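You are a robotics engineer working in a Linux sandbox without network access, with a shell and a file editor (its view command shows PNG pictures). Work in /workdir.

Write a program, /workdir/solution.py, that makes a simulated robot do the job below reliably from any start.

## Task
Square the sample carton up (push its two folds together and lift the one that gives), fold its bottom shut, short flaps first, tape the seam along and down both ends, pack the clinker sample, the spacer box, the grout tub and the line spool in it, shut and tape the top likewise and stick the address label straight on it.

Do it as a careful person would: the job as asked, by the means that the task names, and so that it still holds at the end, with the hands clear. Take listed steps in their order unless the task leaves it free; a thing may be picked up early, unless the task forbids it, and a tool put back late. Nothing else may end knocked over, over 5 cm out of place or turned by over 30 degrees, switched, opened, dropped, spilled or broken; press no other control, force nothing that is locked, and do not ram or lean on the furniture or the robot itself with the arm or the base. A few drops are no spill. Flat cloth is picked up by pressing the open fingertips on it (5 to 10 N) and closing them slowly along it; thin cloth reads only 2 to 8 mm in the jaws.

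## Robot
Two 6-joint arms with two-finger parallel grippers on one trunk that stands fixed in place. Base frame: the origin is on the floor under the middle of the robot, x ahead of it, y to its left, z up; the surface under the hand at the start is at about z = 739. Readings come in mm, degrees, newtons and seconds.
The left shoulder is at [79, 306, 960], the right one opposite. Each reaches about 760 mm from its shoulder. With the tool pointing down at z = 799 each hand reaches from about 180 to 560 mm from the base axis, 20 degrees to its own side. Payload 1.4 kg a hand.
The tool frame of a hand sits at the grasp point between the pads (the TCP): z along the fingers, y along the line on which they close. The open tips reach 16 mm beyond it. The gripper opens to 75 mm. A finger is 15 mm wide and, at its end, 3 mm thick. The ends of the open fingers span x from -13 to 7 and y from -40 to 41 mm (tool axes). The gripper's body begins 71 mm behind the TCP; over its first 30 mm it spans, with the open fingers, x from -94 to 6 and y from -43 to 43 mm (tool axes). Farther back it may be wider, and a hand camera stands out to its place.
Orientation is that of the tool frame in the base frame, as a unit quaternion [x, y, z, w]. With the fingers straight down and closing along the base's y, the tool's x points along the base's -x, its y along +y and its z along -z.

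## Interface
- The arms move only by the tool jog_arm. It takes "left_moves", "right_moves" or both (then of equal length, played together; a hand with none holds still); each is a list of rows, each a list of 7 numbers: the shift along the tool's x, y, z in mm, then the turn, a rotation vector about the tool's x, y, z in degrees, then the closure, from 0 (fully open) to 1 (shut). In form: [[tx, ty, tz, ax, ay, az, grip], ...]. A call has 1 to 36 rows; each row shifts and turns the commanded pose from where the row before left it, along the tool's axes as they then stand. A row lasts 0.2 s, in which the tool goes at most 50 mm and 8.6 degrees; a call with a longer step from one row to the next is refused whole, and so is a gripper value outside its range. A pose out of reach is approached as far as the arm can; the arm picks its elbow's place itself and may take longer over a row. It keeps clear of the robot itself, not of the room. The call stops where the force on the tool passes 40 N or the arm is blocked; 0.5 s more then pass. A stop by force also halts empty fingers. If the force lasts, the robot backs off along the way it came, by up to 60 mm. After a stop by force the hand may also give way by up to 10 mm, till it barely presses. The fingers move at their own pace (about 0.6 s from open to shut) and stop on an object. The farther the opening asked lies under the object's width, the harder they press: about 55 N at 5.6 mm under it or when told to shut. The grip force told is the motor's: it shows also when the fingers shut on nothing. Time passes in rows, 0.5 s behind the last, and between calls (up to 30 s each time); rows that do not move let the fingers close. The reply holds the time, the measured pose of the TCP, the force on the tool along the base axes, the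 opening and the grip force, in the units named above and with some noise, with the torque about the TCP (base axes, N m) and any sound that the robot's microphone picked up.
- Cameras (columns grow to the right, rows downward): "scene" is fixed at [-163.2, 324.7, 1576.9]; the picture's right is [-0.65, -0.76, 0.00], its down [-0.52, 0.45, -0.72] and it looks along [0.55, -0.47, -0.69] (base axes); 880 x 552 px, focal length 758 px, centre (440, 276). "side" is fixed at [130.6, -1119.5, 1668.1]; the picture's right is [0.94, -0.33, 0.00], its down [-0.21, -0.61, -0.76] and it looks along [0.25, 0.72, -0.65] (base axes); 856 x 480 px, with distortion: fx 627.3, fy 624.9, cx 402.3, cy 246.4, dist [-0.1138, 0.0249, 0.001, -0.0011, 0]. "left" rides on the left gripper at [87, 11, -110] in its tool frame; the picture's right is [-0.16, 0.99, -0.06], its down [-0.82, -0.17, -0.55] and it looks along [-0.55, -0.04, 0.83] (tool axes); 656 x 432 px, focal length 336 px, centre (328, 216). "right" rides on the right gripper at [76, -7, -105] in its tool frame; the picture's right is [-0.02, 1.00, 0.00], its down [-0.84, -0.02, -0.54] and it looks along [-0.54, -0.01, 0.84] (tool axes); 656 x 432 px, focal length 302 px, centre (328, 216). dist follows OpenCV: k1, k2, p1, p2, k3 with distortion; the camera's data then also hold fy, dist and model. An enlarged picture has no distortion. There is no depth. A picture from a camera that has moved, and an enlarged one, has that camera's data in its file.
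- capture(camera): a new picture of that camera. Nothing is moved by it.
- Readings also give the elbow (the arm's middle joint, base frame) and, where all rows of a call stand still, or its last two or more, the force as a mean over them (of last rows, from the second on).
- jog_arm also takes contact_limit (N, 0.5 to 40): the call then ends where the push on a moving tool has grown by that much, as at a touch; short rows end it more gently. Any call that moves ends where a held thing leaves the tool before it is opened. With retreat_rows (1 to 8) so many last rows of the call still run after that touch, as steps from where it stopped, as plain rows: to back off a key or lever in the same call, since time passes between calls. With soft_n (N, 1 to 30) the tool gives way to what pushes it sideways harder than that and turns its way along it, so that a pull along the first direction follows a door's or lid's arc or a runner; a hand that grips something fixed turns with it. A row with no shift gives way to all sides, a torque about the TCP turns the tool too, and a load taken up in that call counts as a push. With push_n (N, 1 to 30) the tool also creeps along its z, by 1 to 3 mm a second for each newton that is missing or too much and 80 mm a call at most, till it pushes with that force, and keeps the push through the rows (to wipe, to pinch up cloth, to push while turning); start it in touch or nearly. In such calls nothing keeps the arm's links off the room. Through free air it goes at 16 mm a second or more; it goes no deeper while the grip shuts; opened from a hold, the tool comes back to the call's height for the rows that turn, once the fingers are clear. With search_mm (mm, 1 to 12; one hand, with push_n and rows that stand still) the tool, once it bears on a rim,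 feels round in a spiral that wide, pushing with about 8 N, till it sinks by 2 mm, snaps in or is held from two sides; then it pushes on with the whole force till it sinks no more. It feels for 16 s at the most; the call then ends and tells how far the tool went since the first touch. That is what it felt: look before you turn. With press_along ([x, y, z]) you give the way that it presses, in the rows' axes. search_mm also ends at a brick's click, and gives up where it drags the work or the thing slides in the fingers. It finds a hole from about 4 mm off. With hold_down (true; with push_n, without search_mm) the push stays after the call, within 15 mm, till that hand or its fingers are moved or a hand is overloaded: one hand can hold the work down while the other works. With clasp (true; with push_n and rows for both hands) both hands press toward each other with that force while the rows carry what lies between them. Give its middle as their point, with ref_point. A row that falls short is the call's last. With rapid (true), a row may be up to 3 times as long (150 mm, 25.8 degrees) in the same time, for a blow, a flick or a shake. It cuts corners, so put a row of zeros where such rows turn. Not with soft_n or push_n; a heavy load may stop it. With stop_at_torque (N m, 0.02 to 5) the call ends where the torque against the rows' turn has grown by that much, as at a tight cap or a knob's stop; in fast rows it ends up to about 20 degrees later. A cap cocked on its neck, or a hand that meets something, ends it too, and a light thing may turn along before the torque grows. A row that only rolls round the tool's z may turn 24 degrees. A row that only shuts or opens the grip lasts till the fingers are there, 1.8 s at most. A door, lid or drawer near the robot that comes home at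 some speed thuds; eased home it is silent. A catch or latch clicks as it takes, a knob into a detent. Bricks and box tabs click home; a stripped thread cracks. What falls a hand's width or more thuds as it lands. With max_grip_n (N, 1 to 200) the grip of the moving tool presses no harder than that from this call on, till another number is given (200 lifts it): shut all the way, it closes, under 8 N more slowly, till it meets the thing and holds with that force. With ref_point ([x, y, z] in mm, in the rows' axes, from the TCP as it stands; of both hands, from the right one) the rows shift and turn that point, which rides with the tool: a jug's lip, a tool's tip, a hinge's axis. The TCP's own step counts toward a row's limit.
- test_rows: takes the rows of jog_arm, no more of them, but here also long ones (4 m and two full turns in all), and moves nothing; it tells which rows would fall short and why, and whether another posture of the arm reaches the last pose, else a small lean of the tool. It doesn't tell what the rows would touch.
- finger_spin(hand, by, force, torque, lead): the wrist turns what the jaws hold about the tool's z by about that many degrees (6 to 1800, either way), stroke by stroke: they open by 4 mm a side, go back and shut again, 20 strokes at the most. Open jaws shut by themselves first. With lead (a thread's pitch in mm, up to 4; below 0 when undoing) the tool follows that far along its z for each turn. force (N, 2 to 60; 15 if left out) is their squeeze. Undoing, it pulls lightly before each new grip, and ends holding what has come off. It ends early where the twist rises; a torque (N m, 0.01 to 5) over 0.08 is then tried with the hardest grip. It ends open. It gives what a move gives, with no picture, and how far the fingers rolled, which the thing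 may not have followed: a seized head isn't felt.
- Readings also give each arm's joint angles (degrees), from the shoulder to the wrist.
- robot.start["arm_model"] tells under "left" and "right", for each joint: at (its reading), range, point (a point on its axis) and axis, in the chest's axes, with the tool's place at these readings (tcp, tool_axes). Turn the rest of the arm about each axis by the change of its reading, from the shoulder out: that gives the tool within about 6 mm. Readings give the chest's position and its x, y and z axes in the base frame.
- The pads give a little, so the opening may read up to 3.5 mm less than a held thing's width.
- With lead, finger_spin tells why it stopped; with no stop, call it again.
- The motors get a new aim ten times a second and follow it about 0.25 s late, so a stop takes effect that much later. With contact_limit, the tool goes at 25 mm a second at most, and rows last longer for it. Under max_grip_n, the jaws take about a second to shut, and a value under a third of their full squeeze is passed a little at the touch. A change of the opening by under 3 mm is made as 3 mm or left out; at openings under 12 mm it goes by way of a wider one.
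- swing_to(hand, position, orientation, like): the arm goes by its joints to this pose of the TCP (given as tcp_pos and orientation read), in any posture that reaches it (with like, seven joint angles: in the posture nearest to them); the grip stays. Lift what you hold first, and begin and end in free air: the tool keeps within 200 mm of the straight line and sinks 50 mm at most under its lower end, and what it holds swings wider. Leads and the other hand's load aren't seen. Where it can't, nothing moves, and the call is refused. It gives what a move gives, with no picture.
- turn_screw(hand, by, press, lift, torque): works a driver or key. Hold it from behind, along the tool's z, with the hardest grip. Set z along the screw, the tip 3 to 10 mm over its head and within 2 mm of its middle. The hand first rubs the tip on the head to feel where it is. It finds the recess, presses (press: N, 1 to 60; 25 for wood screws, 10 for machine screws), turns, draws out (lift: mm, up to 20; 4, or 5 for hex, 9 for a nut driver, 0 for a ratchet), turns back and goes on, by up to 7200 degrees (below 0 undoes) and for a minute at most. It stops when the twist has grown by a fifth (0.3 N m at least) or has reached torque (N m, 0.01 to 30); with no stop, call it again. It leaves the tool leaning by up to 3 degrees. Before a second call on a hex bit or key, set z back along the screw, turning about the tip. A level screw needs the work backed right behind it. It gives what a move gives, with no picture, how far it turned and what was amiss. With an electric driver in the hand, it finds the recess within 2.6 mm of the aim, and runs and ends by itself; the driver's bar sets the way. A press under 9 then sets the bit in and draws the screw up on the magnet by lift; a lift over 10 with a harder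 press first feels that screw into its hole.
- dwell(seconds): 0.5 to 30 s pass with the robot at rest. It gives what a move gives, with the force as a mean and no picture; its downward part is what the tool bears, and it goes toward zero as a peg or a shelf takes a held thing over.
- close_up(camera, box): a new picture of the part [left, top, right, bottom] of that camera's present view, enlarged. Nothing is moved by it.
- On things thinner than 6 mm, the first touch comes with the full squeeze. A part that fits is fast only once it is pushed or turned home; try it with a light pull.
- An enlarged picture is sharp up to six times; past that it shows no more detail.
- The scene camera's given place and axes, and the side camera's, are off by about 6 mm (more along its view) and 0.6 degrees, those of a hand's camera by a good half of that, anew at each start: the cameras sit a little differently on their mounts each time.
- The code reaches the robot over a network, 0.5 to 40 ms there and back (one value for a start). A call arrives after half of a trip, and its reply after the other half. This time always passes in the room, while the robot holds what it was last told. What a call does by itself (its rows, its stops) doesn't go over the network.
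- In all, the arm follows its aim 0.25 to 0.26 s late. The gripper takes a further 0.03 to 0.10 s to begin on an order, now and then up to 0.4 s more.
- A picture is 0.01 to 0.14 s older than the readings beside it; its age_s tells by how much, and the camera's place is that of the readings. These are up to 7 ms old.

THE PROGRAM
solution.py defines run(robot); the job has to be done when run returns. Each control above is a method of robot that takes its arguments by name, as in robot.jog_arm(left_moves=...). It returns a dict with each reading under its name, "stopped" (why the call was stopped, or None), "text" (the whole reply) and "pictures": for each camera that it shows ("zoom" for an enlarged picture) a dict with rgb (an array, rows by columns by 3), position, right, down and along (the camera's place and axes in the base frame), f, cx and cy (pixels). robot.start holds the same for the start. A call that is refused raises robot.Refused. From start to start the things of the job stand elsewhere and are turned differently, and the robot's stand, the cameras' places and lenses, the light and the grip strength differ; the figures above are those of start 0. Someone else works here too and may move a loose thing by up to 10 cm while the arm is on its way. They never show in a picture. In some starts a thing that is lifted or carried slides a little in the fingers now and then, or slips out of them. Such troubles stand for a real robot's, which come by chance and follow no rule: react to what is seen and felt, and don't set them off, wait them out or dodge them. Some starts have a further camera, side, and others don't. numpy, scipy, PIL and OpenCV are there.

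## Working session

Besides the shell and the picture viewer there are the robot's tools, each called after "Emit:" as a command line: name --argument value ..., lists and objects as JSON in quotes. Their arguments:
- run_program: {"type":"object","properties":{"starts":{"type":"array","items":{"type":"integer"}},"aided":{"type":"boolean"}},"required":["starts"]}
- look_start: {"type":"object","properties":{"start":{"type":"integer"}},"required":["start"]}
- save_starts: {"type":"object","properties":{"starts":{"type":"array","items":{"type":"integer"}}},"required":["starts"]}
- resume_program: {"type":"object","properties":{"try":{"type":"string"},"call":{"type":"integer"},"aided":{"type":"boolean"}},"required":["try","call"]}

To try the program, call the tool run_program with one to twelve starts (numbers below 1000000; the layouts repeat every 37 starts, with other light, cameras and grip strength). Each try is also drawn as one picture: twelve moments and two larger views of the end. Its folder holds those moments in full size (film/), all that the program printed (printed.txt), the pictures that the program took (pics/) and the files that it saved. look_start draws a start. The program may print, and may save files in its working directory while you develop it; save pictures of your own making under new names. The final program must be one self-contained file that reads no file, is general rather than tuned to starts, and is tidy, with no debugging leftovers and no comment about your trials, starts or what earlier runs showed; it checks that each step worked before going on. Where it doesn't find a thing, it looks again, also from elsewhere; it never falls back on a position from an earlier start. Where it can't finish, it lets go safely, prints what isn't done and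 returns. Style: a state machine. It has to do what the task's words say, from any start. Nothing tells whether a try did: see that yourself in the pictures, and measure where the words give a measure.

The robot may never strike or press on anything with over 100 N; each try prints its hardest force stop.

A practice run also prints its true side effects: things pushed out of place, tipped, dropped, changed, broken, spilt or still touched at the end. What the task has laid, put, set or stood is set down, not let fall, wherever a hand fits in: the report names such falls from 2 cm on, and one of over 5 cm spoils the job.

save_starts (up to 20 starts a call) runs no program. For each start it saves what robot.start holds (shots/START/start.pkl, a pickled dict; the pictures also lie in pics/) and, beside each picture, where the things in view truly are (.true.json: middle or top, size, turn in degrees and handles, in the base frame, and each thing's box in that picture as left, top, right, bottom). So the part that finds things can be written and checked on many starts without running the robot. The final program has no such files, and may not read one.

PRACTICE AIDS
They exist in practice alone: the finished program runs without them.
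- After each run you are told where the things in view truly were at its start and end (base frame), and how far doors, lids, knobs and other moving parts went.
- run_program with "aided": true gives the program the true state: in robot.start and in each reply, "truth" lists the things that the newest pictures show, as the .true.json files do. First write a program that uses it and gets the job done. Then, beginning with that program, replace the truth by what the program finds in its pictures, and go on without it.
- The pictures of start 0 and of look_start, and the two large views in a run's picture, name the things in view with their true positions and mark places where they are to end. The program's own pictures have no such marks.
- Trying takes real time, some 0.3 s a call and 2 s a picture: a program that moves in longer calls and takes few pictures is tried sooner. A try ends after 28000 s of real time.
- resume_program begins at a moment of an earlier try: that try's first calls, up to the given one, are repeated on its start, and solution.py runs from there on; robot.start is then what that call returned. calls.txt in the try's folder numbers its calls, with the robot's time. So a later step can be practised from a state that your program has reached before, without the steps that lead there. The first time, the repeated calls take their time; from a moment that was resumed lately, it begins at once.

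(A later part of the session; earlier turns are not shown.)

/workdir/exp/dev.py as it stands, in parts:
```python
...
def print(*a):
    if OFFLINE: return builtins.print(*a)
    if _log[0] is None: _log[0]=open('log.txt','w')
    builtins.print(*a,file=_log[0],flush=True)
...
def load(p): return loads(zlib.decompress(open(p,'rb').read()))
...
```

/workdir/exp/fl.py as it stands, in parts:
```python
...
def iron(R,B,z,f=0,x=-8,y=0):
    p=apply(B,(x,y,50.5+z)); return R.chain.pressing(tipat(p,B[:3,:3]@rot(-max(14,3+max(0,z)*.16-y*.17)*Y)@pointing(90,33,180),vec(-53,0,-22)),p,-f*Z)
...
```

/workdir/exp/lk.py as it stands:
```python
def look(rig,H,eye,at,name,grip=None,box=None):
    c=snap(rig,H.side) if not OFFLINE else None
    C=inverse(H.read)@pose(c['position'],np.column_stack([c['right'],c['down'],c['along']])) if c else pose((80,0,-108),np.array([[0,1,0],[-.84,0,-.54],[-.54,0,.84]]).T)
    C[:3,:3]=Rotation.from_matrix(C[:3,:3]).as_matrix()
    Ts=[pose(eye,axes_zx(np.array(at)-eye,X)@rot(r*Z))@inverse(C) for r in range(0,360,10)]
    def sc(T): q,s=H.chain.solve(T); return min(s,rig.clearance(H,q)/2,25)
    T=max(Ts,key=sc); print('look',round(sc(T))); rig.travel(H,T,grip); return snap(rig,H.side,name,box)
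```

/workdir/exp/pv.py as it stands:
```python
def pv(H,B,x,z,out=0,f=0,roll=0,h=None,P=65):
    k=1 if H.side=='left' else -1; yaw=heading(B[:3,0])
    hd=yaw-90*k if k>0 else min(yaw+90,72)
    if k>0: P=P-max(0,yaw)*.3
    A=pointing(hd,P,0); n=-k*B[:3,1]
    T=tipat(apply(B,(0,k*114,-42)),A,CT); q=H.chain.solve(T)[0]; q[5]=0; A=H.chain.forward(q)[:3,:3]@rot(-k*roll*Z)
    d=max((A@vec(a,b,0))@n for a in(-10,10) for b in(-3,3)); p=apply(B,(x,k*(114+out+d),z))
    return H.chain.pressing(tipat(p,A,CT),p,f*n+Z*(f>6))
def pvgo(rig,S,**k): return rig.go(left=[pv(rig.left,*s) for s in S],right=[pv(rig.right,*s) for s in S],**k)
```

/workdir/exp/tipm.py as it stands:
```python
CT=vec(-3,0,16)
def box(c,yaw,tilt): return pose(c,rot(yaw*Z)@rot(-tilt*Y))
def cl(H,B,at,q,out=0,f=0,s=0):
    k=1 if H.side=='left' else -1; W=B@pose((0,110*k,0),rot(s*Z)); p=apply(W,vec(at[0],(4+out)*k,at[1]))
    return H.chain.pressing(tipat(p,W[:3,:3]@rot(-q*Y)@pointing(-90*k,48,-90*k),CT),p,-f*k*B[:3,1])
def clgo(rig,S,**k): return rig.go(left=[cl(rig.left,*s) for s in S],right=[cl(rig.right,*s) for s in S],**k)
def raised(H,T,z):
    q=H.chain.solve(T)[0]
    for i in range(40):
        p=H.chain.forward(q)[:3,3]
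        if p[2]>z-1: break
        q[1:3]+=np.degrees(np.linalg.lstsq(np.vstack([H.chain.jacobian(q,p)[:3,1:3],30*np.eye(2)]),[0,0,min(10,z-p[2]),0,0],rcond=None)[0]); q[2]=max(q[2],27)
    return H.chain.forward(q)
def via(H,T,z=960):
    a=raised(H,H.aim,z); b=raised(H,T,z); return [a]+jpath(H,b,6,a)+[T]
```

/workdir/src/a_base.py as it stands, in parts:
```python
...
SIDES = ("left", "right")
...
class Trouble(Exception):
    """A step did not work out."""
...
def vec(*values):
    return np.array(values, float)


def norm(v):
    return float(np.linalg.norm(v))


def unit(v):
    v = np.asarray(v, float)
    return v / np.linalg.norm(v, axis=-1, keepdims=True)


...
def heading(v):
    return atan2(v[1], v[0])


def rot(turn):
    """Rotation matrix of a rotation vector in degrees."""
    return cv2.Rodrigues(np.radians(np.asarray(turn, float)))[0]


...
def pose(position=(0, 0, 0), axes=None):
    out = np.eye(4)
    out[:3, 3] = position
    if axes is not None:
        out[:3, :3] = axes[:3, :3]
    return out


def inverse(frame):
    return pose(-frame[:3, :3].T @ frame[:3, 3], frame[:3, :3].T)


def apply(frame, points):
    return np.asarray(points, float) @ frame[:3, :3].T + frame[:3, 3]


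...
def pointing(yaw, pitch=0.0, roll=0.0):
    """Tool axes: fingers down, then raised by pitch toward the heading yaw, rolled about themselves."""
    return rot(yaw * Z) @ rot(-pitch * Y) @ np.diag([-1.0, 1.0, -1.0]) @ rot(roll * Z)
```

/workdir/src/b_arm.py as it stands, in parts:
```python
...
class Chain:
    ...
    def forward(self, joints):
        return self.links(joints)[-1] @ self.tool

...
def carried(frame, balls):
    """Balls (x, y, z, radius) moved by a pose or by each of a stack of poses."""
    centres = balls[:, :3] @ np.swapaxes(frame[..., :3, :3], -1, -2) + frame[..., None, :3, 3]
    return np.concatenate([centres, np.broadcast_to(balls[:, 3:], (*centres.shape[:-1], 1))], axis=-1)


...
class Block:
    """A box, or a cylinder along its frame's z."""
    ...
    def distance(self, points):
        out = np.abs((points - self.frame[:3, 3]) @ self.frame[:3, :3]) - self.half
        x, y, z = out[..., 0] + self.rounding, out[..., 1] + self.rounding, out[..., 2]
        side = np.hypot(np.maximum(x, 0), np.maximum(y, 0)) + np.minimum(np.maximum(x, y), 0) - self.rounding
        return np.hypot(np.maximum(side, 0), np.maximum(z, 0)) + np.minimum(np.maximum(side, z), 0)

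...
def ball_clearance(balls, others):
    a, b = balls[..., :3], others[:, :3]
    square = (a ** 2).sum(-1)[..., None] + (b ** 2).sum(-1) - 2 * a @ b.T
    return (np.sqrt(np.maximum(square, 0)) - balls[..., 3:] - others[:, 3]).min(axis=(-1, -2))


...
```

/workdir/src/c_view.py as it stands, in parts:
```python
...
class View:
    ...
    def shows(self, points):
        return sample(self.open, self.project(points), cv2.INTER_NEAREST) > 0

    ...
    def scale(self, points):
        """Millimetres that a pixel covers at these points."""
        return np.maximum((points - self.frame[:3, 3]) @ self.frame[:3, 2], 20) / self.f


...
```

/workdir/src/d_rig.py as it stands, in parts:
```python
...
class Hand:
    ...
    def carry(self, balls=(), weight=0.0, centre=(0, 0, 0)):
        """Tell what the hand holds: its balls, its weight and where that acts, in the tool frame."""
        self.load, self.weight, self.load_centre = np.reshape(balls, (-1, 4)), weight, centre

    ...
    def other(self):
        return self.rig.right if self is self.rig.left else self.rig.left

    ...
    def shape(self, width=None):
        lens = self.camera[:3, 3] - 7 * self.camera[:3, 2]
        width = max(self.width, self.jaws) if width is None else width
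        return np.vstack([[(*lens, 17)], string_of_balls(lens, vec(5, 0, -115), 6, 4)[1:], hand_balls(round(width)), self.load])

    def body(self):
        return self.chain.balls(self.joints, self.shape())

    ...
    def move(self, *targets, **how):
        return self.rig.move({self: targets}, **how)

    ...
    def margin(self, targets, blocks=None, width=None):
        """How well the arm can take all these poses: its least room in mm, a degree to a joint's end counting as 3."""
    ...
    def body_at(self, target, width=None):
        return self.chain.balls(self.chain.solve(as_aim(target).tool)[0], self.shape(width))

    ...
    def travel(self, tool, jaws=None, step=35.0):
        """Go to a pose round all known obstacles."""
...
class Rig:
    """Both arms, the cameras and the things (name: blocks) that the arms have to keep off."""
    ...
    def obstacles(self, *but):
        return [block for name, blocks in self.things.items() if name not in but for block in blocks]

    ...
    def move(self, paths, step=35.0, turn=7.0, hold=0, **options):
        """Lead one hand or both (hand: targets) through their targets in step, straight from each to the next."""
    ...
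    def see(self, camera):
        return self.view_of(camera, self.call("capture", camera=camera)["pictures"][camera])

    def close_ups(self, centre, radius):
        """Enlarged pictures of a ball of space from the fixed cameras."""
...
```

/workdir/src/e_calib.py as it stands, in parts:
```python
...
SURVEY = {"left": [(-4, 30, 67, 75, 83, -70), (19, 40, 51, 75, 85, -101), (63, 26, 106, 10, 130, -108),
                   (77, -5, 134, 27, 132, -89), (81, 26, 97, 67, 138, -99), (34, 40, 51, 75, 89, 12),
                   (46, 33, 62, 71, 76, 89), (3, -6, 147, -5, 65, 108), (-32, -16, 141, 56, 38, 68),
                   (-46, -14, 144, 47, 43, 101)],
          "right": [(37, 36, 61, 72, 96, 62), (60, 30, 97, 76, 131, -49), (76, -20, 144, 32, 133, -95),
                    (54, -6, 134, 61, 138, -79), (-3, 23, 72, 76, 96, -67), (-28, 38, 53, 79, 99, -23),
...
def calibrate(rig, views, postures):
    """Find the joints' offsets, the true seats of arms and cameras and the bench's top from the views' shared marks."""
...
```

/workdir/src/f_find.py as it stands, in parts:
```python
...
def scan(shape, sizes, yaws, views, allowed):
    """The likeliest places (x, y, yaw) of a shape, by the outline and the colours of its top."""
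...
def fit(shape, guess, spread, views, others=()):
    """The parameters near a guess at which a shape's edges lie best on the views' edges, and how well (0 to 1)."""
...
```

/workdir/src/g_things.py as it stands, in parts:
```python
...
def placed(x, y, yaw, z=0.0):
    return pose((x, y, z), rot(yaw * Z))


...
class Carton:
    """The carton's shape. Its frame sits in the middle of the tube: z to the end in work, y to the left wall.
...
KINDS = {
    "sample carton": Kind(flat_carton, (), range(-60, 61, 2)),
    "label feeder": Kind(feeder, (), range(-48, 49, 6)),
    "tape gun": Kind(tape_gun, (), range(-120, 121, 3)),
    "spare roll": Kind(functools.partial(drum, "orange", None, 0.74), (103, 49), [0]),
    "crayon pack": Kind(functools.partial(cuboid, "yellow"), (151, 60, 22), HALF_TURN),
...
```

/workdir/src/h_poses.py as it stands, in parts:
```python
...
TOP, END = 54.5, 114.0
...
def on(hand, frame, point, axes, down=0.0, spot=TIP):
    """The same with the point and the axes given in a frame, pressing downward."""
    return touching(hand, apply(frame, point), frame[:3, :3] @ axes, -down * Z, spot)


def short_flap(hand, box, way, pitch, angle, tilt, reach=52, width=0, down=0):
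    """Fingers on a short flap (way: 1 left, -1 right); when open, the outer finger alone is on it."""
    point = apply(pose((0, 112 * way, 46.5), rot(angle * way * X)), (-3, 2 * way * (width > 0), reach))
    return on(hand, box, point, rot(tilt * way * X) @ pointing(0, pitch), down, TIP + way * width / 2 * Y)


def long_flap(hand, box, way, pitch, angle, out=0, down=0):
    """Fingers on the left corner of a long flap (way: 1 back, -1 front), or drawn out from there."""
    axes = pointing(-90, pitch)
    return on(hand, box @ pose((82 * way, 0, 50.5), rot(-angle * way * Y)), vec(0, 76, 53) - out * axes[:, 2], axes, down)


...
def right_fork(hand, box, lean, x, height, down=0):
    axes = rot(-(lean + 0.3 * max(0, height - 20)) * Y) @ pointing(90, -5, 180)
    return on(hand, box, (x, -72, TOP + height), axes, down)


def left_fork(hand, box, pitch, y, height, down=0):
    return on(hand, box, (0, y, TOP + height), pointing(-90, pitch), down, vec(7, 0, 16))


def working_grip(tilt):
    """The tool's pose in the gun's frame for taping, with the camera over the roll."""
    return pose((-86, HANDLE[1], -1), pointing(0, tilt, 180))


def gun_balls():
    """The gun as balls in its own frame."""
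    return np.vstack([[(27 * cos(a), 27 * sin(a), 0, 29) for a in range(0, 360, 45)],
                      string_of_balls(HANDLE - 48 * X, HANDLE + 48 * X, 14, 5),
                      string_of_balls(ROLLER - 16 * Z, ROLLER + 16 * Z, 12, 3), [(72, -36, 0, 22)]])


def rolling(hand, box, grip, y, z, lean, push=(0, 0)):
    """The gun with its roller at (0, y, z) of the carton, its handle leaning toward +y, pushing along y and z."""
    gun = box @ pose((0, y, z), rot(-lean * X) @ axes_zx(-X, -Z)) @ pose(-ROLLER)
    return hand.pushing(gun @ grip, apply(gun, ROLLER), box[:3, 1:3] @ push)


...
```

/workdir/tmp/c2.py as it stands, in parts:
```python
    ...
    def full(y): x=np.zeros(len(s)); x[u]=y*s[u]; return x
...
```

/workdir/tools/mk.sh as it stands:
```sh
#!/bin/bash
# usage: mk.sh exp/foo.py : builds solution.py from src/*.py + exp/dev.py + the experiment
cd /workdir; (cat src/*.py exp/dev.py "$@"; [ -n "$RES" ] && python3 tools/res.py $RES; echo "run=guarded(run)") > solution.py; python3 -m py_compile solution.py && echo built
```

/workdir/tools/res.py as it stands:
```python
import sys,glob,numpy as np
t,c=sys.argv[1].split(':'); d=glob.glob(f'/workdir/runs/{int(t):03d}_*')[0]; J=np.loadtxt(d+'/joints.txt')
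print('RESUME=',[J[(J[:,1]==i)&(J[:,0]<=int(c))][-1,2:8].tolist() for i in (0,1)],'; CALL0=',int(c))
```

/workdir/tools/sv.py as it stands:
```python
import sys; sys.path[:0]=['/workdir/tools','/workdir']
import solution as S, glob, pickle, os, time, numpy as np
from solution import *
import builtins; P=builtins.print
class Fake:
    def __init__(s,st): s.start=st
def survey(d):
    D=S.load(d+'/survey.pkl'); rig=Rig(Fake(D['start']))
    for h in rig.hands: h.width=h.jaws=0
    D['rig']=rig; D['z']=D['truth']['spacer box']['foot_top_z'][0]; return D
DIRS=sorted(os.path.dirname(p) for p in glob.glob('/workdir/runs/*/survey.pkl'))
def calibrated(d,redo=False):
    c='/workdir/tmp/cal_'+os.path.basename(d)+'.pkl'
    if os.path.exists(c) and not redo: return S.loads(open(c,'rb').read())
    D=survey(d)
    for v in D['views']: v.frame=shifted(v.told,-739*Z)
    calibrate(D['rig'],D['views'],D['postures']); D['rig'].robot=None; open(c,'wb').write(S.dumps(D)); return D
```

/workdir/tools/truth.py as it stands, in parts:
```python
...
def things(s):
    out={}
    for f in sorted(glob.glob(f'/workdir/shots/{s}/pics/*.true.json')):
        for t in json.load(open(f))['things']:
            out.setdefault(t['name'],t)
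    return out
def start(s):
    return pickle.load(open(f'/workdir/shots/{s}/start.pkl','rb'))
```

View /workdir/start0/pics/000_side.png

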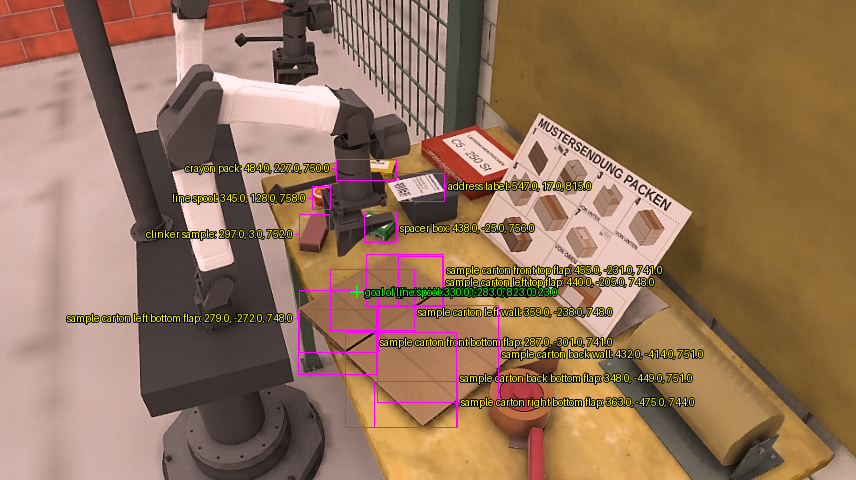

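```bash
cd /workdir && python3 -c "
import pickle,numpy as np
L=pickle.load(open('tmp/lay.pkl','rb'))
print(type(L)); 
for k in (range(37)):
    l=L[k]; print(k,' '.join(n[:2]+n.split()[-1][0]+'('+','.join(str(int(round(x))) for x in (v[:2] if n in('grout tub','line spool','spare roll') else v[:3]))+')' for n,v in l.items() if n!='spare roll'))
print(L[0])
"; ls runs | tail -8; cat runs/058_start111/log.txt; head -c 600 runs/058_start111/calls.txt; tail -2 runs/058_start111/calls.txt | cut -c1-200
```

```text
<class 'dict'>
0 sac(371,-266,23) laf(547,17,1) tag(533,-583,62) crp(484,227,-27) grt(436,98) lis(345,128) spb(438,-25,131) cls(297,3,-118) ede(233,-200,3)
1 sac(503,-78,26) laf(578,221,-4) tag(599,-390,1) crp(547,402,23) grt(470,234) lis(352,319) spb(503,113,-76) cls(403,163,91) ede(340,-200,5)
2 sac(464,-227,36) laf(612,21,12) tag(600,-593,23) crp(510,-132,129) grt(356,69) lis(510,-17) spb(496,95,-67) cls(412,-7,-177) ede(306,-198,4)
3 sac(473,-252,-28) laf(612,-35,-2) tag(450,-621,9) crp(520,185,0) grt(432,209) lis(608,90) spb(511,-60,-84) cls(454,81,70) ede(257,-201,-7)
4 sac(358,-124,8) laf(537,104,-5) tag(534,-458,43) crp(520,324,0) grt(590,248) lis(436,146) spb(471,233,93) cls(323,127,-91) ede(212,-200,1)
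5 sac(442,-138,-10) laf(568,96,2) tag(517,-560,5) crp(520,316,0) grt(336,240) lis(459,159) spb(470,28,0) cls(339,53,-102) ede(257,-200,2)
6 sac(454,-256,7) laf(591,-38,-4) tag(507,-594,-15) crp(520,182,0) grt(513,-91) lis(425,188) spb(475,82,93) cls(338,4,-62) ede(233,-198,-4)
7 sac(446,-208,5) laf(592,49,7) tag(609,-525,60) crp(520,269,0) grt(379,54) lis(340,284) spb(412,145,-28) cls(425,-16,24) ede(298,-198,5)
8 sac(491,-177,-1) laf(567,73,20) tag(545,-604,17) crp(520,293,0) grt(419,5) lis(427,152) spb(331,61,113) cls(323,209,-66) ede(274,-199,6)
9 sac(509,-81,8) laf(529,172,7) tag(532,-430,-15) crp(464,387,-23) grt(392,218) lis(292,308) spb(412,55,90) cls(296,51,-109) ede(238,-201,6)
10 sac(472,-97,-8) laf(497,136,5) tag(492,-517,-41) crp(472,350,11) grt(533,246) lis(276,165) spb(301,75,179) cls(367,250,-42) ede(213,-200,1)
11 sac(478,-327,-25) laf(598,-109,-8) tag(510,-707,15) crp(567,119,-28) grt(387,4) lis(494,-2) spb(494,-112,-123) cls(379,-92,147) ede(263,-200,-6)
12 sac(385,-173,-11) laf(512,56,3) tag(497,-625,-20) crp(462,264,29) grt(269,143) lis(298,273) spb(399,6,-115) cls(256,38,93) ede(214,-200,2)
13 sac(433,-211,-1) laf(588,133,-13) tag(509,-553,-18) crp(396,56,89) grt(470,186) lis(346,216) spb(555,14,4) cls(396,40,93) ede(261,-198,-4)
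14 sac(432,-266,10) laf(575,39,4) tag(545,-639,-13) crp(510,259,5) grt(464,24) lis(493,159) spb(397,111,-123) cls(327,-41,177) ede(270,-200,4)
15 sac(534,-186,8) laf(569,34,1) tag(569,-545,46) crp(504,281,-7) grt(331,129) lis(351,253) spb(386,7,83) cls(486,136,-152) ede(291,-199,6)
16 sac(513,-203,-2) laf(576,26,0) tag(535,-520,9) crp(509,228,18) grt(298,-37) lis(591,129) spb(334,-189,-124) cls(396,39,-131) ede(244,-200,1)
17 sac(501,-99,-26) laf(645,124,-13) tag(484,-491,49) crp(397,123,50) grt(699,-13) lis(474,265) spb(510,90,-7) cls(404,122,-129) ede(290,-200,-4)
18 sac(508,-159,-29) laf(523,51,5) tag(510,-531,3) crp(455,303,11) grt(409,50) lis(314,18) spb(416,210,-167) cls(281,183,-94) ede(228,-198,4)
19 sac(495,-126,-41) laf(588,95,9) tag(464,-441,36) crp(557,325,-23) grt(446,203) lis(362,317) spb(463,95,120) cls(354,172,97) ede(246,-200,-6)
20 sac(494,-340,6) laf(683,-12,-7) tag(565,-676,-6) crp(520,208,0) grt(445,-95) lis(564,17) spb(458,55,26) cls(533,-98,117) ede(362,-200,-5)
21 sac(504,-102,2) laf(566,176,-19) tag(549,-487,34) crp(487,364,39) grt(340,93) lis(462,225) spb(455,112,-89) cls(322,335,-74) ede(283,-200,6)
22 sac(459,-255,-41) laf(494,32,-22) tag(463,-621,-21) crp(440,265,11) grt(398,148) lis(261,175) spb(364,7,-84) cls(288,45,85) ede(203,-198,1)
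23 sac(434,-96,6) laf(585,139,5) tag(536,-488,-24) crp(520,346,10) grt(386,288) lis(625,12) spb(455,182,-148) cls(366,97,67) ede(289,-199,6)
24 sac(484,-286,14) laf(689,-52,0) tag(586,-653,-19) crp(520,168,0) grt(637,54) lis(471,38) spb(577,-12,-16) cls(445,-102,-145) ede(341,-198,-5)
25 sac(423,-55,11) laf(530,189,5) tag(487,-458,-27) crp(465,398,20) grt(431,251) lis(434,102) spb(350,330,122) cls(263,152,60) ede(240,-198,5)
26 sac(384,-142,19) laf(447,218,5) tag(491,-459,10) crp(709,370,90) grt(257,330) lis(317,226) spb(436,88,-129) cls(303,86,-57) ede(243,-198,4)
27 sac(401,-53,15) laf(495,177,20) tag(493,-429,-12) crp(424,409,-32) grt(277,256) lis(379,309) spb(386,200,-82) cls(248,153,96) ede(231,-198,6)
28 sac(514,-209,-20) laf(620,40,-1) tag(524,-640,12) crp(585,258,11) grt(458,94) lis(406,-2) spb(441,200,86) cls(604,153,12) ede(291,-198,-1)
29 sac(526,-323,0) laf(607,-3,3) tag(558,-674,-2) crp(537,200,-17) grt(347,77) lis(509,-154) spb(411,182,-59) cls(348,-51,56) ede(289,-202,3)
30 sac(522,-287,32) laf(533,-7,-8) tag(566,-640,0) crp(573,239,12) grt(441,64) lis(348,4) spb(412,156,4) cls(405,-96,-4) ede(292,-200,-2)
31 sac(455,-314,11) laf(673,-84,4) tag(552,-722,-27) crp(639,130,-9) grt(503,15) lis(567,-98) spb(451,94,-131) cls(434,-62,95) ede(335,-201,-7)
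32 sac(450,-191,-6) laf(553,7,6) tag(556,-547,-21) crp(474,253,0) grt(411,122) lis(313,164) spb(525,123,-16) cls(369,13,-165) ede(255,-200,6)
33 sac(384,-266,5) laf(530,-57,10) tag(418,-611,-33) crp(509,177,-12) grt(390,83) lis(314,75) spb(371,-79,-123) cls(293,-31,-95) ede(197,-199,-3)
34 sac(462,-249,-2) laf(524,-17,4) tag(489,-582,27) crp(458,232,10) grt(412,-58) lis(386,130) spb(376,32,-161) cls(288,-31,-83) ede(211,-202,4)
35 sac(397,-108,6) laf(562,129,0) tag(480,-487,51) crp(496,359,10) grt(296,76) lis(286,245) spb(418,105,-89) cls(309,151,9) ede(242,-198,0)
36 sac(454,-229,3) laf(609,68,-9) tag(586,-598,-42) crp(551,246,14) grt(397,191) lis(513,118) spb(485,0,-88) cls(391,38,-137) ede(291,-200,0)
{'sample carton': array([ 371., -266.,   23.]), 'label feeder': array([547.,  17.,   1.]), 'tape gun': array([ 532.53050117, -583.069537  ,   62.29798349]), 'spare roll': array([ 4.99449244e+02, -8.10071098e+02,  6.10358936e-02,  1.03000000e+02,
        4.90000000e+01]), 'crayon pack': array([484., 227., -27., 150.,  60.,  22.]), 'grout tub': array([436.,  98.,  67.,  53.,  36.]), 'line spool': array([345., 128.,  23.,  49.,  37.]), 'spacer box': array([438., -25., 131.,  74.,  45.,  33.]), 'clinker sample': array([ 297.,    3., -118.,  110.,   50.,   25.]), 'edge': array([ 233., -200.,    3.])}
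056_start3
056_start8
058_start111
058_start112
058_start113
058_start116
058_start117
058_start118
bench 736.5 [739.0, 772.0] [array([-1.6,  0.1,  0. ,  4.6,  1.7, -3. ]), array([ 2.1, -0.4, -0.1, -0.7,  0.2, -0.4])] 9.300449118 ['sample carton', 'clinker sample', 'sample carton inside', 'spacer box', 'grout tub', 'line spool', 'address label', 'sample carton left bottom flap', 'sample carton left wall', 'sample carton front bottom flap', 'sample carton left top flap', 'sample carton front top flap', 'sample carton back bottom flap', 'sample carton back wall', 'sample carton right bottom flap', 'crayon pack', 'sample carton back top flap', 'red tape gun', 'label feeder', 'pouch pack', 'spare tape roll', 'sample carton right wall']
1 0.4 s test_rows
2 7.0 s jog_arm
3 7.7 s swing_to
4 7.8 s test_rows
5 11.5 s jog_arm
6 12.3 s swing_to
7 12.3 s test_rows
8 13.0 s jog_arm
9 13.1 s capture
10 13.1 s test_rows
11 15.9 s jog_arm
12 15.9 s test_rows
13 16.6 s jog_arm
14 16.7 s capture
15 17.2 s test_rows
16 23.9 s jog_arm
17 24.0 s test_rows
18 24.7 s jog_arm
19 24.7 s capture
20 24.8 s test_rows
21 28.6 s jog_arm
22 28.6 s test_rows
23 29.3 s jog_arm
24 29.4 s capture
25 29.4 s test_rows
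26 33.6 s jog_arm
27 33.6 s test_rows
28 34.4 s jog_arm
29 34.4 s capture
30 34.5 s test_rows
31 40.2 s jog_arm
32 40.2 s test_rows
33 41.0 s115 129.5 s close_up
116 129.6 s close_up
```

```bash
cd /workdir && for d in $(grep -l "^touch\|ease" runs/*/log.txt); do echo "## $d"; grep -v "^   " $d | cut -c1-130 | head -22; done | tail -90; git log --oneline 2>/dev/null | head -3; ls runs/015_start4
```

```text
## runs/013_start4/log.txt
h 0 1.320633012419762 1.4052950037785195
touch L [-129.3   -0.1] (-15 17) R [255.9  -0.7] (1 0) W 2.0 0
f5 L [-130.2    0.4] (-4 4) R [251.   -1.1] (4 0) W 2.0 0
f10 L [-129.1    1.2] (-11 6) R [249.2  -1.3] (9 1) W 2.0 0
f16 L [-127.7    1.8] (-16 8) R [246.9   0.6] (15 0) W 2.0 0
f22 L [-126.6    2.6] (-21 6) R [244.9   6.1] (21 0) W 2.0 1
f28 L [-125.     3.2] (-26 7) R [242.3  13.9] (26 2) W 7.3 0
## runs/014_start4/log.txt
STOPPED stopped in row 25 (right hand): the arm was blocked; the commanded pose is now the measured one
push L [-117.7    0.7] (-1 0) R [266.8  21.6] (1 0) W 2.0 0
ease L [-92.5   8.2] (1 0) R [217.3  44.1] (0 -1) W 2.0 0
a90 L [-111.4   -0.1] (2 2) R [105.7 150.8] (0 0) W 2.0 0
back L [-111.7    0. ] (0 1) R [249.5  63.2] (-2 1) W 2.0 0
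wait L [-111.7    0. ] (0 1) R [249.3  63.5] (0 0) W 2.0 0
a110 L [-110.2   10.6] (-4 7) R [ 57.9 143.4] (1 0) W 2.0 0
back L [-110.1   10.6] (-3 8) R [248.1  63.9] (-1 0) W 2.0 0
wait L [-110.1   10.6] (-2 8) R [248.  64.] (-1 0) W 2.0 0
a130 L [-104.5   33.4] (-4 15) R [ 17.2 123.6] (0 1) W 2.0 0
back L [-104.4   33.5] (-3 13) R [248.1  65.2] (0 0) W 2.0 0
wait L [-104.2   33.5] (-3 14) R [248.1  65.3] (-1 0) W 2.0 0
## runs/015_start4/log.txt
push L [-115.     0.8] (-11 5) R [263.1   0.7] (10 0) W 2.0 0
push L [-114.1    2. ] (-15 4) R [260.3   1.9] (17 -1) W 2.0 0
push L [-112.2    2.7] (-23 7) R [257.2  12.8] (22 1) W 6.8 0
push L [-110.9    3.4] (-29 8) R [253.8  21.4] (28 5) W 10.0 0
ease L [-116.4    0.6] (-4 2) R [259.9  44.4] (6 -1) W 9.0 4
a90 L [-121.3   -0.1] (-1 3) R [118.3 139.3] (2 0) W 81.8 2
back L [-121.3   -0.2] (-1 3) R [259.2  64.1] (-1 0) W 24.4 0
wait L [-121.3   -0.2] (-1 3) R [259.1  64.2] (-1 0) W 24.4 0
a110 L [-121.5   -0.4] (-2 4) R [ 69.  130.4] (2 1) W 105.1 1
back L [-121.4   -0.3] (-1 4) R [259.   64.3] (0 1) W 40.9 0
wait L [-121.4   -0.3] (-2 3) R [258.9  64.4] (-1 0) W 40.9 0
a130 L [-121.9   -0.4] (-2 0) R [ 37.5 105.9] (4 2) W 133.5 5
back L [-121.9   -0.4] (-1 2) R [259.5  64.5] (0 0) W 72.6 0
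wait L [-121.9   -0.4] (-1 2) R [259.3  64.6] (-1 0) W 72.6 0
## runs/016_start4/log.txt
push L [-115.1    0.9] (-10 5) R [263.    0.1] (10 0) W 2.0 0
push L [-113.9    2. ] (-15 3) R [260.4   3.8] (17 -1) W 2.0 1
push L [-112.2    2.6] (-23 6) R [256.9  13. ] (22 2) W 7.0 0
push L [-110.9    3.3] (-29 6) R [253.8  20.9] (27 4) W 9.9 0
ease L [-116.6    0.5] (-5 4) R [259.8  43.6] (5 0) W 8.5 4
a120 L [-122.2   -0. ] (-3 4) R [ 57.6 127.7] (2 0) W 110.1 1
down L [-122.2   -0. ] (-3 4) R [ 59.6 122.4] (1 1) W 110.9 1
leftaway L [-275.5  168.6] (0 -1) R [ 58.3 120.6] (1 0) W 82.2 0
over L [-275.5  168.7] (0 -1) R [13.7 80.9] (2 1) W 99.8 0
back L [-275.5  168.7] (0 0) R [173.9 132.9] (-1 -1) W 46.9 0
#21 f45 L(351 51 908) e(0 0 3) a(0 0 0) F(0 0 0) w0 R(254 -83 878) e(1 0 0) a(0 0 0) F(1 1 0) w0
#23 f90 L(351 51 908) e(0 0 3) a(0 0 0) F(0 0 1) w0 R(285 -82 856) e(1 -1 1) a(0 0 0) F(0 0 1) w0
#25 f120 L(351 51 908) e(0 0 3) a(0 0 0) F(0 0 1) w0 R(310 -77 856) e(1 1 0) a(0 0 0) F(0 0 0) w0
#28 f150 L(351 51 908) e(0 0 3) a(0 0 0) F(0 0 0) w0 R(332 -77 871) e(0 -1 -3) a(0 0 0) F(0 0 -1) w0
## runs/021_start4/log.txt
3 down L [-116.6    1.8] (-2 3) R [286.6  11.7] (1 5) W 2.0 0 (0)
4 in L [-117.     1.6] (-1 3) R [266.8  11.9] (1 -1) W 2.0 0 (0)
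5 push L [-114.1    2.8] (-9 4) R [254.2  12.5] (8 2) W 2.0 0 (-6)
6 push L [-112.4    3.6] (-15 6) R [251.6  15.3] (15 0) W 2.0 0 (-7)
7 push L [-110.8    4.4] (-22 8) R [248.2  23.5] (23 1) W 6.0 0 (-6)
8 push L [-109.4    5. ] (-29 8) R [244.8  30.9] (27 3) W 8.8 0 (-6)
9 ease L [-114.1    2.2] (-7 3) R [241.5  76.1] (7 0) W 21.9 1 (-7)
10 a90 L [-117.3    2. ] (2 1) R [126.8 165.3] (4 5) W 78.1 0 (-5)
11 leftaway L [-210.7  114.1] (-1 -2) R [118.7 160.8] (2 1) W 52.6 15 (-82)
12 112 L [-210.4  113.9] (-1 -1) R [ 60.6 140.1] (4 -1) W 85.7 30 (-74)
13 over L [-221.6  107.7] (-5 -1) R [ 83.6 105.8] (9 5) W 66.9 28 (-86)
15 back L [-212.9  113.4] (-1 -1) R [189.6 168.9] (0 -1) W 21.8 9 (-118)
16 free L [-212.9  113.5] (-1 -1) R [210.1 188.8] (0 -1) W 21.8 9 (-118)
#19 f45 L(235 64 851) e(7 -3 0) a(-1 3 1) F(0 1 0) w0
#21 f90 L(272 42 853) e(8 -2 2) a(-1 2 1) F(-1 1 0) w0
#23 f120 L(278 39 854) e(-11 -12 7) a(0 14 1) F(0 0 0) w0
#26 f150 L(278 41 850) e(-32 -31 4) a(1 20 1) F(0 0 0) w0
a110.png
a130.png
a90.png
c.png
calls.txt
film
film.png
joints.txt
log.txt
pics
printed.txt
solution.py
```

```bash
cd /workdir && mkdir -p old/exp2 && mv exp/e*.py exp/common.py exp/fl.py exp/gun.py exp/lk.py exp/pv.py exp/sq.py exp/tipm.py old/exp2/ && cat > tmp/w.py <<'EOF'
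import sys; sys.path.insert(0,'tools')
from sv import *
import truth as TR
from multiprocessing import Pool
rig=Rig(Fake(TR.start(4))); L,R=rig.hands; rig.things['t']=[Block(pose((600,0,-80)),(900,2000,100))]
pr=itertools.product
def best(f,opts,e=25):
    b=(-999,None)
    for a in opts:
        s=round(min(e,f(a)))
        if s>b[0]: b=(s,a)
        if s>=e: break
    return b
def ev(a):
    x,y,yaw=a; out=[]
    for sealed in (0,1):
        o={}
        B=Carton(x,y,yaw,False,sealed).frame; R.carry()
        for w in (-1,1): o['s%d'%w]=best(lambda p:R.margin([short_flap(R,B,w,p,*a) for a in ((0,0,100),(55,55),(120,0,52,60))]),(20,30,40,10))
        o['lf']=best(lambda p:L.margin([long_flap(L,B,w,p,a,u) for w in (1,-1) for a in (0,76) for u in (0,45)]),(72,66,60))
        o['ir']=best(lambda p:R.margin([iron(R,B,p,*a) for a in ((-50,115),(0,25),(0,-5),(-90,110))]),(14,20,26,32))
        o['rf']=best(lambda p:R.margin([right_fork(R,B,p,*a) for a in ((22,45),(22,16),(0,0),(0,45))]),(0,5,10,15,20))
        o['fk']=best(lambda p:L.margin([left_fork(L,B,p,60,0)]),(45,52,38))
        def tape(t):
            G=working_grip(t); R.carry(carried(inverse(G),gun_balls())); path=[rolling(R,B,G,*a) for a in ((-150,0,-30),(-126,54,-30),(-114,66,6),(-20,66,0),(60,66,40),(114,66,58),(126,-25,58),(130,-25,34),(160,-25,40))]
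            m=R.margin(path,width=20)
            if m<3: return m
            RB=np.array([R.body_at(a,20) for a in path[3:]])
            def hold(h):
                a=on(L,B,(68,h[2],TOP),pointing(h[0],h[1],h[3])); m=L.margin([a],width=0)
                return m if m<3 else min(m,ball_clearance(RB,L.body_at(a,0)).min())
            o['h']=best(hold,pr((-140,-150,-160,-130,-120),(45,55,65),(80,100,50),(-90,-60,-120)))
            return min(m,o['h'][0])
        o['tp']=best(tape,(0,10,20)); o.pop('h',0)
        k=min(o,key=lambda k:o[k][0]); out.append('%s%3d'%(k[:2],max(-9,o[k][0])))
    return '/'.join(out)
if __name__=='__main__':
  YAW=(30,34,38,42,46); G=list(pr((400,430,460,490,520),(-100,-150,-200,-250,-300)))
  r=Pool().map(ev,[(*g,w) for g in G for w in YAW]); P(YAW)
  for i,g in enumerate(G): P(*g,*r[5*i:5*i+5],sep='  ')
EOF
nproc; time OMP_NUM_THREADS=1 python3 tmp/w.py
```

```text
2
(30, 34, 38, 42, 46)
400  -100  s- 25/lf -9  s- 25/lf -9  s- 25/lf -9  s- 25/lf -9  s- 25/lf -9
400  -150  s- 25/lf -9  s- 25/lf -9  s- 25/lf -9  s- 25/lf -9  s- 25/lf -9
400  -200  s- 25/lf -9  s- 25/lf -9  s- 25/lf -9  ir 22/lf -9  ir -9/lf -9
400  -250  s- 25/lf -9  ir 20/lf -9  ir -9/lf -9  ir -9/lf -9  ir -9/tp -9
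400  -300  ir -9/lf -9  ir -9/lf -9  ir -9/tp -9  ir -9/tp -9  ir -9/tp -9
430  -100  tp 16/lf -9  s- 25/lf -9  s- 25/lf -8  s- 25/lf -9  s- 25/lf -9
430  -150  s- 25/lf -3  s- 25/lf -3  s- 25/lf -8  s- 25/lf -9  s- 25/lf -9
430  -200  s- 25/lf -1  s- 25/lf -3  s- 25/lf -8  ir 17/lf -9  ir -9/tp -9
430  -250  s- 25/lf  0  ir 20/lf -3  ir -9/lf -8  ir -9/tp -9  ir -9/tp -9
430  -300  ir -9/lf  2  ir -9/tp -9  ir -9/tp -9  ir -9/tp -9  ir -9/tp -9
460  -100  tp  8/lf -9  tp 23/lf -9  s- 25/lf  0  s- 25/lf -1  s- 25/lf  0
460  -150  tp 24/lf  9  s- 25/lf  5  s- 25/lf  2  s- 25/lf  1  ir 24/lf  0
460  -200  s- 25/lf 12  s- 25/lf  8  s- 25/lf  5  ir  7/tp -9  ir -9/tp -9
460  -250  s- 25/lf 17  ir 16/lf 10  ir -9/tp -9  ir -9/tp -9  ir -9/ir -9
460  -300  ir -9/tp -9  ir -9/tp -9  ir -9/tp -9  ir -9/tp -9  ir -9/ir -9
490  -100  tp  5/lf  1  tp 15/lf  6  s- 25/lf 13  s- 25/lf 11  s- 25/lf  9
490  -150  s- 25/s- 25  s- 25/lf 22  s- 25/lf 17  s- 25/lf 14  ir  2/tp 11
490  -200  s- 25/s- 25  s- 25/s- 25  s- 25/tp 15  ir -9/tp  0  ir -9/tp -9
490  -250  s- 25/s- 25  ir  7/tp  4  ir -9/tp -9  ir -9/tp -9  ir -9/tp -9
490  -300  ir -9/tp -9  ir -9/tp -9  ir -9/tp -9  ir -9/ir -9  ir -9/tp -9
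520  -100  tp  4/tp  3  tp 20/lf 16  s- 25/lf 22  rf 15/s- 25  rf -9/s- 25
520  -150  tp 14/tp 15  s- 25/s- 25  s- 25/s- 25  ir 13/s- 25  ir -9/tp -9
520  -200  s- 25/s- 25  s- 25/s- 25  ir  3/tp 19  ir -9/tp -9  ir -9/tp -9
520  -250  tp 14/tp 23  ir -9/tp 10  ir -9/tp -9  ir -9/tp -9  ir -9/tp -9
520  -300  fk -9/fk -9  fk -9/tp -9  ir -9/tp -9  ir -9/tp -9  tp -9/tp -9
real	0m2.604s
user	0m4.706s
sys	0m0.048s
```

```bash
cd /workdir && sed -i 's/(72,66,60))/(72,78,84,66,60))/; s/YAW=(30,34,38,42,46)/YAW=(20,24,27,30,34)/' tmp/w.py && OMP_NUM_THREADS=1 python3 tmp/w.py
```

```text
(20, 24, 27, 30, 34)
400  -100  tp -3/lf -9  tp 11/lf -9  tp 19/lf -9  s- 25/lf -9  s- 25/lf -9
400  -150  tp  2/lf -9  tp 15/lf -9  s- 25/lf -9  s- 25/lf -9  s- 25/lf -9
400  -200  tp 16/lf -3  s- 25/lf -5  s- 25/lf -8  s- 25/lf -9  s- 25/lf -9
400  -250  s- 25/lf -1  s- 25/lf -4  s- 25/lf -8  s- 25/lf -9  ir 20/lf -9
400  -300  s- 25/tp  8  s- 25/tp -1  ir 12/tp -7  ir -9/lf -9  ir -9/lf -9
430  -100  tp  2/lf -9  tp -5/lf -9  tp  5/lf -9  tp 16/lf -9  s- 25/lf -9
430  -150  tp  0/lf -9  tp  8/lf  0  tp 18/lf -1  s- 25/lf -3  s- 25/lf -3
430  -200  tp  9/lf 10  s- 25/lf  4  s- 25/lf  1  s- 25/lf -1  s- 25/lf -3
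430  -250  tp 23/lf 19  s- 25/lf 10  s- 25/lf  8  s- 25/lf  0  ir 20/lf -3
430  -300  tp 13/s- 25  s- 25/lf 22  ir 16/tp 17  ir -9/tp 11  ir -9/tp -9
460  -100  tp -9/lf -9  tp -9/lf -9  tp  2/lf -9  tp  8/lf -9  tp 23/lf -9
460  -150  tp  1/tp -7  tp  4/lf  9  tp 14/lf 13  tp 24/lf  9  s- 25/lf  5
460  -200  tp 14/tp  7  tp 14/lf 21  s- 25/lf 17  s- 25/lf 12  s- 25/lf  8
460  -250  tp  9/tp 16  s- 25/s- 25  s- 25/s- 25  s- 25/lf 19  ir 16/lf 13
460  -300  tp -9/tp -9  tp  9/s- 25  ir 16/s- 25  ir -9/tp -9  ir -9/tp -9
490  -100  tp -9/lf -9  tp -5/lf -9  tp -6/lf -9  tp  5/lf  1  tp 15/lf  6
490  -150  tp -9/tp  0  tp  9/tp  0  tp  9/tp 13  s- 25/s- 25  s- 25/lf 22
490  -200  tp -9/tp -9  tp 20/tp 13  tp 22/tp 23  s- 25/s- 25  s- 25/s- 25
490  -250  tp -9/tp -9  tp  9/tp 21  s- 25/s- 25  s- 25/s- 25  ir  7/tp  4
490  -300  tp -9/tp -9  tp -9/tp -9  fk -9/tp  5  ir -9/tp -9  ir -9/tp -9
520  -100  tp -9/tp -9  tp -9/tp -6  tp  4/tp  2  tp  4/tp  3  tp 20/lf 16
520  -150  tp -9/tp -9  tp -9/tp  9  tp 13/tp  8  tp 14/tp 15  s- 25/s- 25
520  -200  tp -9/tp -9  tp -9/tp -9  tp  9/tp 17  s- 25/s- 25  s- 25/s- 25
520  -250  tp -9/tp -9  tp -9/tp -9  tp -9/tp  7  tp 14/tp 23  ir -9/tp 10
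520  -300  fk -9/fk -9  tp -9/fk -9  tp -9/fk -9  fk -9/fk -9  fk -9/tp -9
```

```bash
cd /workdir
cat > src/i_scene.py <<'EOF'


# ---------------------------------------------------------------- the scene

CARTON, GUN, FEEDER = "sample carton", "tape gun", "label feeder"
LINE_OF_SIGHT = unit((-0.3, 0, 0.95))


class Scene:
    """Where the things are, as last seen, and the ways to look at them."""

    def __init__(self, rig):
        self.rig, self.places, self.carton, self.edge = rig, {}, None, None

    def note(self, name, place):
        self.places[name] = vec(*place)
        self.rig.things[name] = KINDS[name].shape(*place)
        if name == CARTON:
            self.carton = Carton(*place, True, False, 2)

    def note_carton(self, carton):
        self.carton, self.rig.things[CARTON] = carton, carton.blocks()

    def survey(self):
        """Look over the bench from many sides, calibrate on these views and find the bench in them."""
        rig, views, postures = self.rig, [], []
        rig.things = {"unseen": [Block(pose((600, 0, -39)), (900, 2000, 340)), Block(pose((820, 0, 111)), (400, 2000, 500))]}
        rig.right.travel(rig.right.chain.forward(vec(*SURVEY["right"][-1])), 0)
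        for hand in rig.hands:
            for joints in SURVEY[hand.side]:
                hand.travel(hand.chain.forward(vec(*joints)), 0)
                hand.move(hand.aim)
                views.append(rig.see(hand.side))
                postures.append([rig.left.joints, rig.right.joints])
        for y in (130, -200, -530):
            views += rig.close_ups(vec(480, y, 0), 270)
        calibrate(rig, views, postures + postures[-1:] * (len(views) - len(postures)))
        self.edge = placed(*scan(bench_edge, (), np.arange(-14, 14, 0.5), views,
                                 lambda grid: (abs(grid[..., 1] + 200) < 3) & (grid[..., 0] < 430))[0])
        backdrop = self.edge @ pose((400, 0, 0), rot(35 * Y)) @ pose((100, 0, 150))
        rig.things = {"bench": [Block(self.edge @ pose((400, 0, -60)), (800, 2000, 100))],
                      "backdrop": [Block(backdrop, (200, 2000, 400))]}
        return views

    def clear_of(self, points, *but):
        """How far each point is from the nearest known thing on the bench."""
        blocks = self.rig.obstacles("bench", "backdrop", *but)
        return np.min([np.full(points.shape[:-1], 999.0), *(block.distance(points) for block in blocks)], axis=0)

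    def find(self, name, views, radius=math.inf):
        """Look for a thing in these views within a radius of its last place; tell whether it was found."""
        kind, last = KINDS[name], self.places.get(name)
        sizes = kind.sizes if last is None else last[3:]
        spread = [4, 4, 0.7 * np.ptp(kind.yaws[:2]), *(0.06 * (last is None) * size for size in sizes)]
        others = self.rig.obstacles("bench", "backdrop", name)

        def allowed(grid):
            coarse = self.clear_of(grid[::4, ::4] + 15 * Z, name) > 5
            near = True if last is None else np.linalg.norm(grid[..., :2] - last[:2], axis=-1) < radius
            return cv2.resize(np.uint8(coarse), grid.shape[1::-1]) * near * (apply(inverse(self.edge), grid)[..., 0] > 0)

        best, top = None, 0.0
        for guess in scan(kind.shape, sizes, kind.yaws, views, allowed):
            middle = vec(*guess[:2], 20)
            nearest = sorted((view for view in views if view.shows(middle[None])[0]), key=lambda view: view.scale(middle))
            place, quality = fit(kind.shape, [*guess, *sizes], spread, nearest[:6], others)
            if quality > top:
                best, top = place, quality
        self.quality = top
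        if top > 0.35:
            self.note(name, best)
        return top > 0.35

    def viewpoint(self, hand, point, distance, turn=0):
        """A free pose from which the hand's camera looks at a point."""
        bearing = heading(point - apply(hand.chain.base, hand.chain.foot)) + turn
        poses = (pose(point, pointing(bearing + aside, pitch)) @ pose(-hand.camera[:3, 3] - far * distance * LINE_OF_SIGHT)
                 for far in (1, 1.3, 0.85) for aside in (0, -25, 25, -50, 50) for pitch in (15, 30, 0, 45))
        return choose(poses, lambda tool: min(hand.margin([tool]), ball_clearance(hand.body_at(tool), hand.other.body())),
                      "look at the work", enough=30, least=10)

    def look(self, hand, point, distance=330, turn=0):
        hand.travel(self.viewpoint(hand, point, distance, turn))
        hand.move(hand.aim)
        return self.rig.see(hand.side)

    def locate(self, name, hand):
        """Find a thing again, first from where the hand is and then from elsewhere; tell how far it has moved."""
        last = self.places[name]
        middle = vec(*last[:2], 20)
        views = [self.rig.see(hand.side), *self.rig.close_ups(middle, 250)]
        for turn, radius in ((0, 130), (35, 160), (-35, 250), (None, math.inf)):
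            if self.find(name, views, radius):
                return norm(self.places[name][:2] - last[:2])
            if turn is not None:
                views.append(self.look(hand, middle, 380, turn))
        raise Trouble(f"the {name} is not to be seen")

    def track(self, shift=5.0, turn=2.0, corner=0.0, flaps=0.0):
        """Correct the carton's state by new pictures from where the hands are; the numbers tell how unsure it is."""
        rig, old = self.rig, self.carton
        views = [*(rig.see(side) for side in SIDES), *rig.close_ups(old.frame[:3, 3], 260)]
        others = rig.obstacles("bench", "backdrop", CARTON)
        guess, spread = vec(*old.place, old.corner, *old.flaps), vec(shift, shift, turn, corner, *np.broadcast_to(flaps, 4))

        def carton_at(x, y, yaw, angle, *angles):
            return Carton(x, y, yaw, old.lying, old.sealed, angle, angles)

        state, self.quality = fit(lambda *state: carton_at(*state).blocks(), guess, spread, views, others)
        self.note_carton(carton_at(*state))
        self.views = views
        return self.carton
EOF
cat > tmp/t.py <<'EOF'
import sys; sys.path.insert(0,'tools')
import truth as TR
for k in (0,4):
    T=TR.things(k)
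    for n,t in (T.items() if isinstance(T,dict) else [(t['name'],t) for t in T]):
        if 'goal' in n or 'inside' in n or 'label' in n or 'tub' in n: print(k,{a:b for a,b in t.items() if a!='box'})
EOF
python3 tmp/t.py; cat tools/truth.py tools/mont.py
```

```text
0 {'name': 'sample carton inside', 'top': [330.0, -283.0, 823.0], 'size': [208.0, 148.0], 'yaw': -67.0}
0 {'name': 'grout tub', 'centre': [436.0, 98.0, 757.0], 'size': [53.0, 53.0, 36.0], 'yaw': 67.0, 'tilt': 0, 'foot_top_z': [739.0, 775.0]}
0 {'name': 'address label', 'centre': [547.0, 17.0, 815.0], 'size': [76.0, 114.0, 0.0], 'yaw': -89.0, 'tilt': 0, 'foot_top_z': [814.0, 815.0]}
4 {'name': 'sample carton inside', 'top': [314.0, -130.0, 818.0], 'size': [208.0, 148.0], 'yaw': -82.0}
4 {'name': 'grout tub', 'centre': [590.0, 248.0, 753.0], 'size': [53.0, 53.0, 35.0], 'yaw': -60.0, 'tilt': 0, 'foot_top_z': [735.0, 770.0]}
4 {'name': 'address label', 'centre': [537.0, 104.0, 810.0], 'size': [76.0, 114.0, 0.0], 'yaw': -95.0, 'tilt': 0, 'foot_top_z': [809.0, 811.0]}
import json,glob,pickle
def things(s):
    out={}
    for f in sorted(glob.glob(f'/workdir/shots/{s}/pics/*.true.json')):
        for t in json.load(open(f))['things']:
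            out.setdefault(t['name'],t)
    return out
def start(s):
    return pickle.load(open(f'/workdir/shots/{s}/start.pkl','rb'))
#!/usr/bin/env python3
# mont.py cols width files... -> tmp/m.jpg
import sys
from PIL import Image, ImageDraw
cols,w=int(sys.argv[1]),int(sys.argv[2]); fs=sys.argv[3:]
ims=[Image.open(f).convert('RGB') for f in fs]
h=max(int(i.height*w/i.width) for i in ims)
M=Image.new('RGB',(cols*w,h*((len(ims)+cols-1)//cols)))
for k,(i,f) in enumerate(zip(ims,fs)):
    i=i.resize((w,int(i.height*w/i.width)),Image.LANCZOS); d=ImageDraw.Draw(i); t=f.split('/')[-1][:-4]
    if len({g.split('/')[1] for g in fs if '/' in g})>1 and f.startswith('runs'): t=f.split('/')[1]+' '+t
    d.rectangle([0,0,6*len(t)+4,12],fill=0); d.text((2,0),t,fill=(255,255,0)); M.paste(i,((k%cols)*w,(k//cols)*h))
M.save('/workdir/tmp/m.jpg',quality=88)
```

```bash
cd /workdir && tail -28 runs/015_start4/solution.py | cut -c1-220
```

```text
    return 180-T.get('sample carton back wall',{}).get('now',178)
def lying(rig):
    c=truth(rig)['sample carton inside']; yaw=c['yaw']; er=vec(cos(yaw),sin(yaw),0); return np.array(c['top'])-83.5*Z+44.5*np.cross(Z,er),yaw,er
def square(rig,tops):
    robot=rig.robot; R=rig.right; L=rig.left
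    C,yaw,er=lying(rig)
    def lp(a,z,f=0,fz=0,t=30): p=C+er*a+z*Z; return L.chain.pressing(tipat(p,pointing(yaw,t,-90),tip),p,f*er+fz*Z)
    def rp(a,z,f=0,fz=0,t=0): p=C+er*a+z*Z; return R.chain.pressing(tipat(p,pointing(yaw,-t,-90),tip),p,-f*er+fz*Z)
    def at(H): d=apply(H.read,tip)-C; return d@er,d[2]
    def rep(t): print(t,'L',np.array(at(L))-[0,zl],I([L.force@er,L.force[2]]),'R',np.array(at(R))-[0,zr],I([R.force@er,R.force[2]]),'W',wall(rig),truth(rig).get('sample carton',{}).get('tilt'))
    rig.go(left=lp(-118,100),right=rp(285,100),lg=1,rg=1)
    rig.go(left=lp(-118,20),right=rp(285,20))
    rig.go(left=lp(-118,-3),right=rp(285,-3),hold=2,step=8)
    zl=at(L)[1]; zr=at(R)[1]; al=at(L)[0]
    rig.go(left=lp(al,zl,0,-2),right=rp(al+380,zr+1),hold=2,step=5); ar=al+383
    for f in (10,17,24,30):
        rig.go(left=lp(al,zl,f,-3-f*.2),right=rp(ar,zr+max(0,f-10)*.9,f),step=8); rep('push')
    rig.go(left=[lp(al,zl,f,-3-f*.2) for f in (20,10,5)],right=[rp(ar-d,zr+z,f) for f,z,d in ((20,28,2),(10,36,4),(5,45,8))],step=8); rep('ease')
    for top in tops:
        for a in [a for a in (30,45,60,75,90,100,110,120,130,140,150,160) if a<=top and a>wall(rig)-20]:
            rig.go(left=lp(al,zl,0,-2,t=min(48,max(30,a-55))),right=rp(al+226+160*cos(a)+(15*cos(a-90) if 0 else 0)+max(0,-20/math.tan(math.radians(a))),160*sin(a)-18,0,t=min(25,a/2)),step=10)
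        rep(f'a{a}'); snap(rig,'scene',f'a{top}')
        rig.go(right=[rp(al+240+160*cos(b),160*sin(b)-18,t=25) for b in range(top,29,-10)],step=15); rep('back')
        rig.take(robot.dwell(seconds=5)); rep('wait')
    rig.go(left=lp(al-40,120),right=rp(290,100))
def run(robot):
    rig=Rig(robot); square(rig,(90,110,130)); snap(rig,'scene','c')
run=guarded(run)
```

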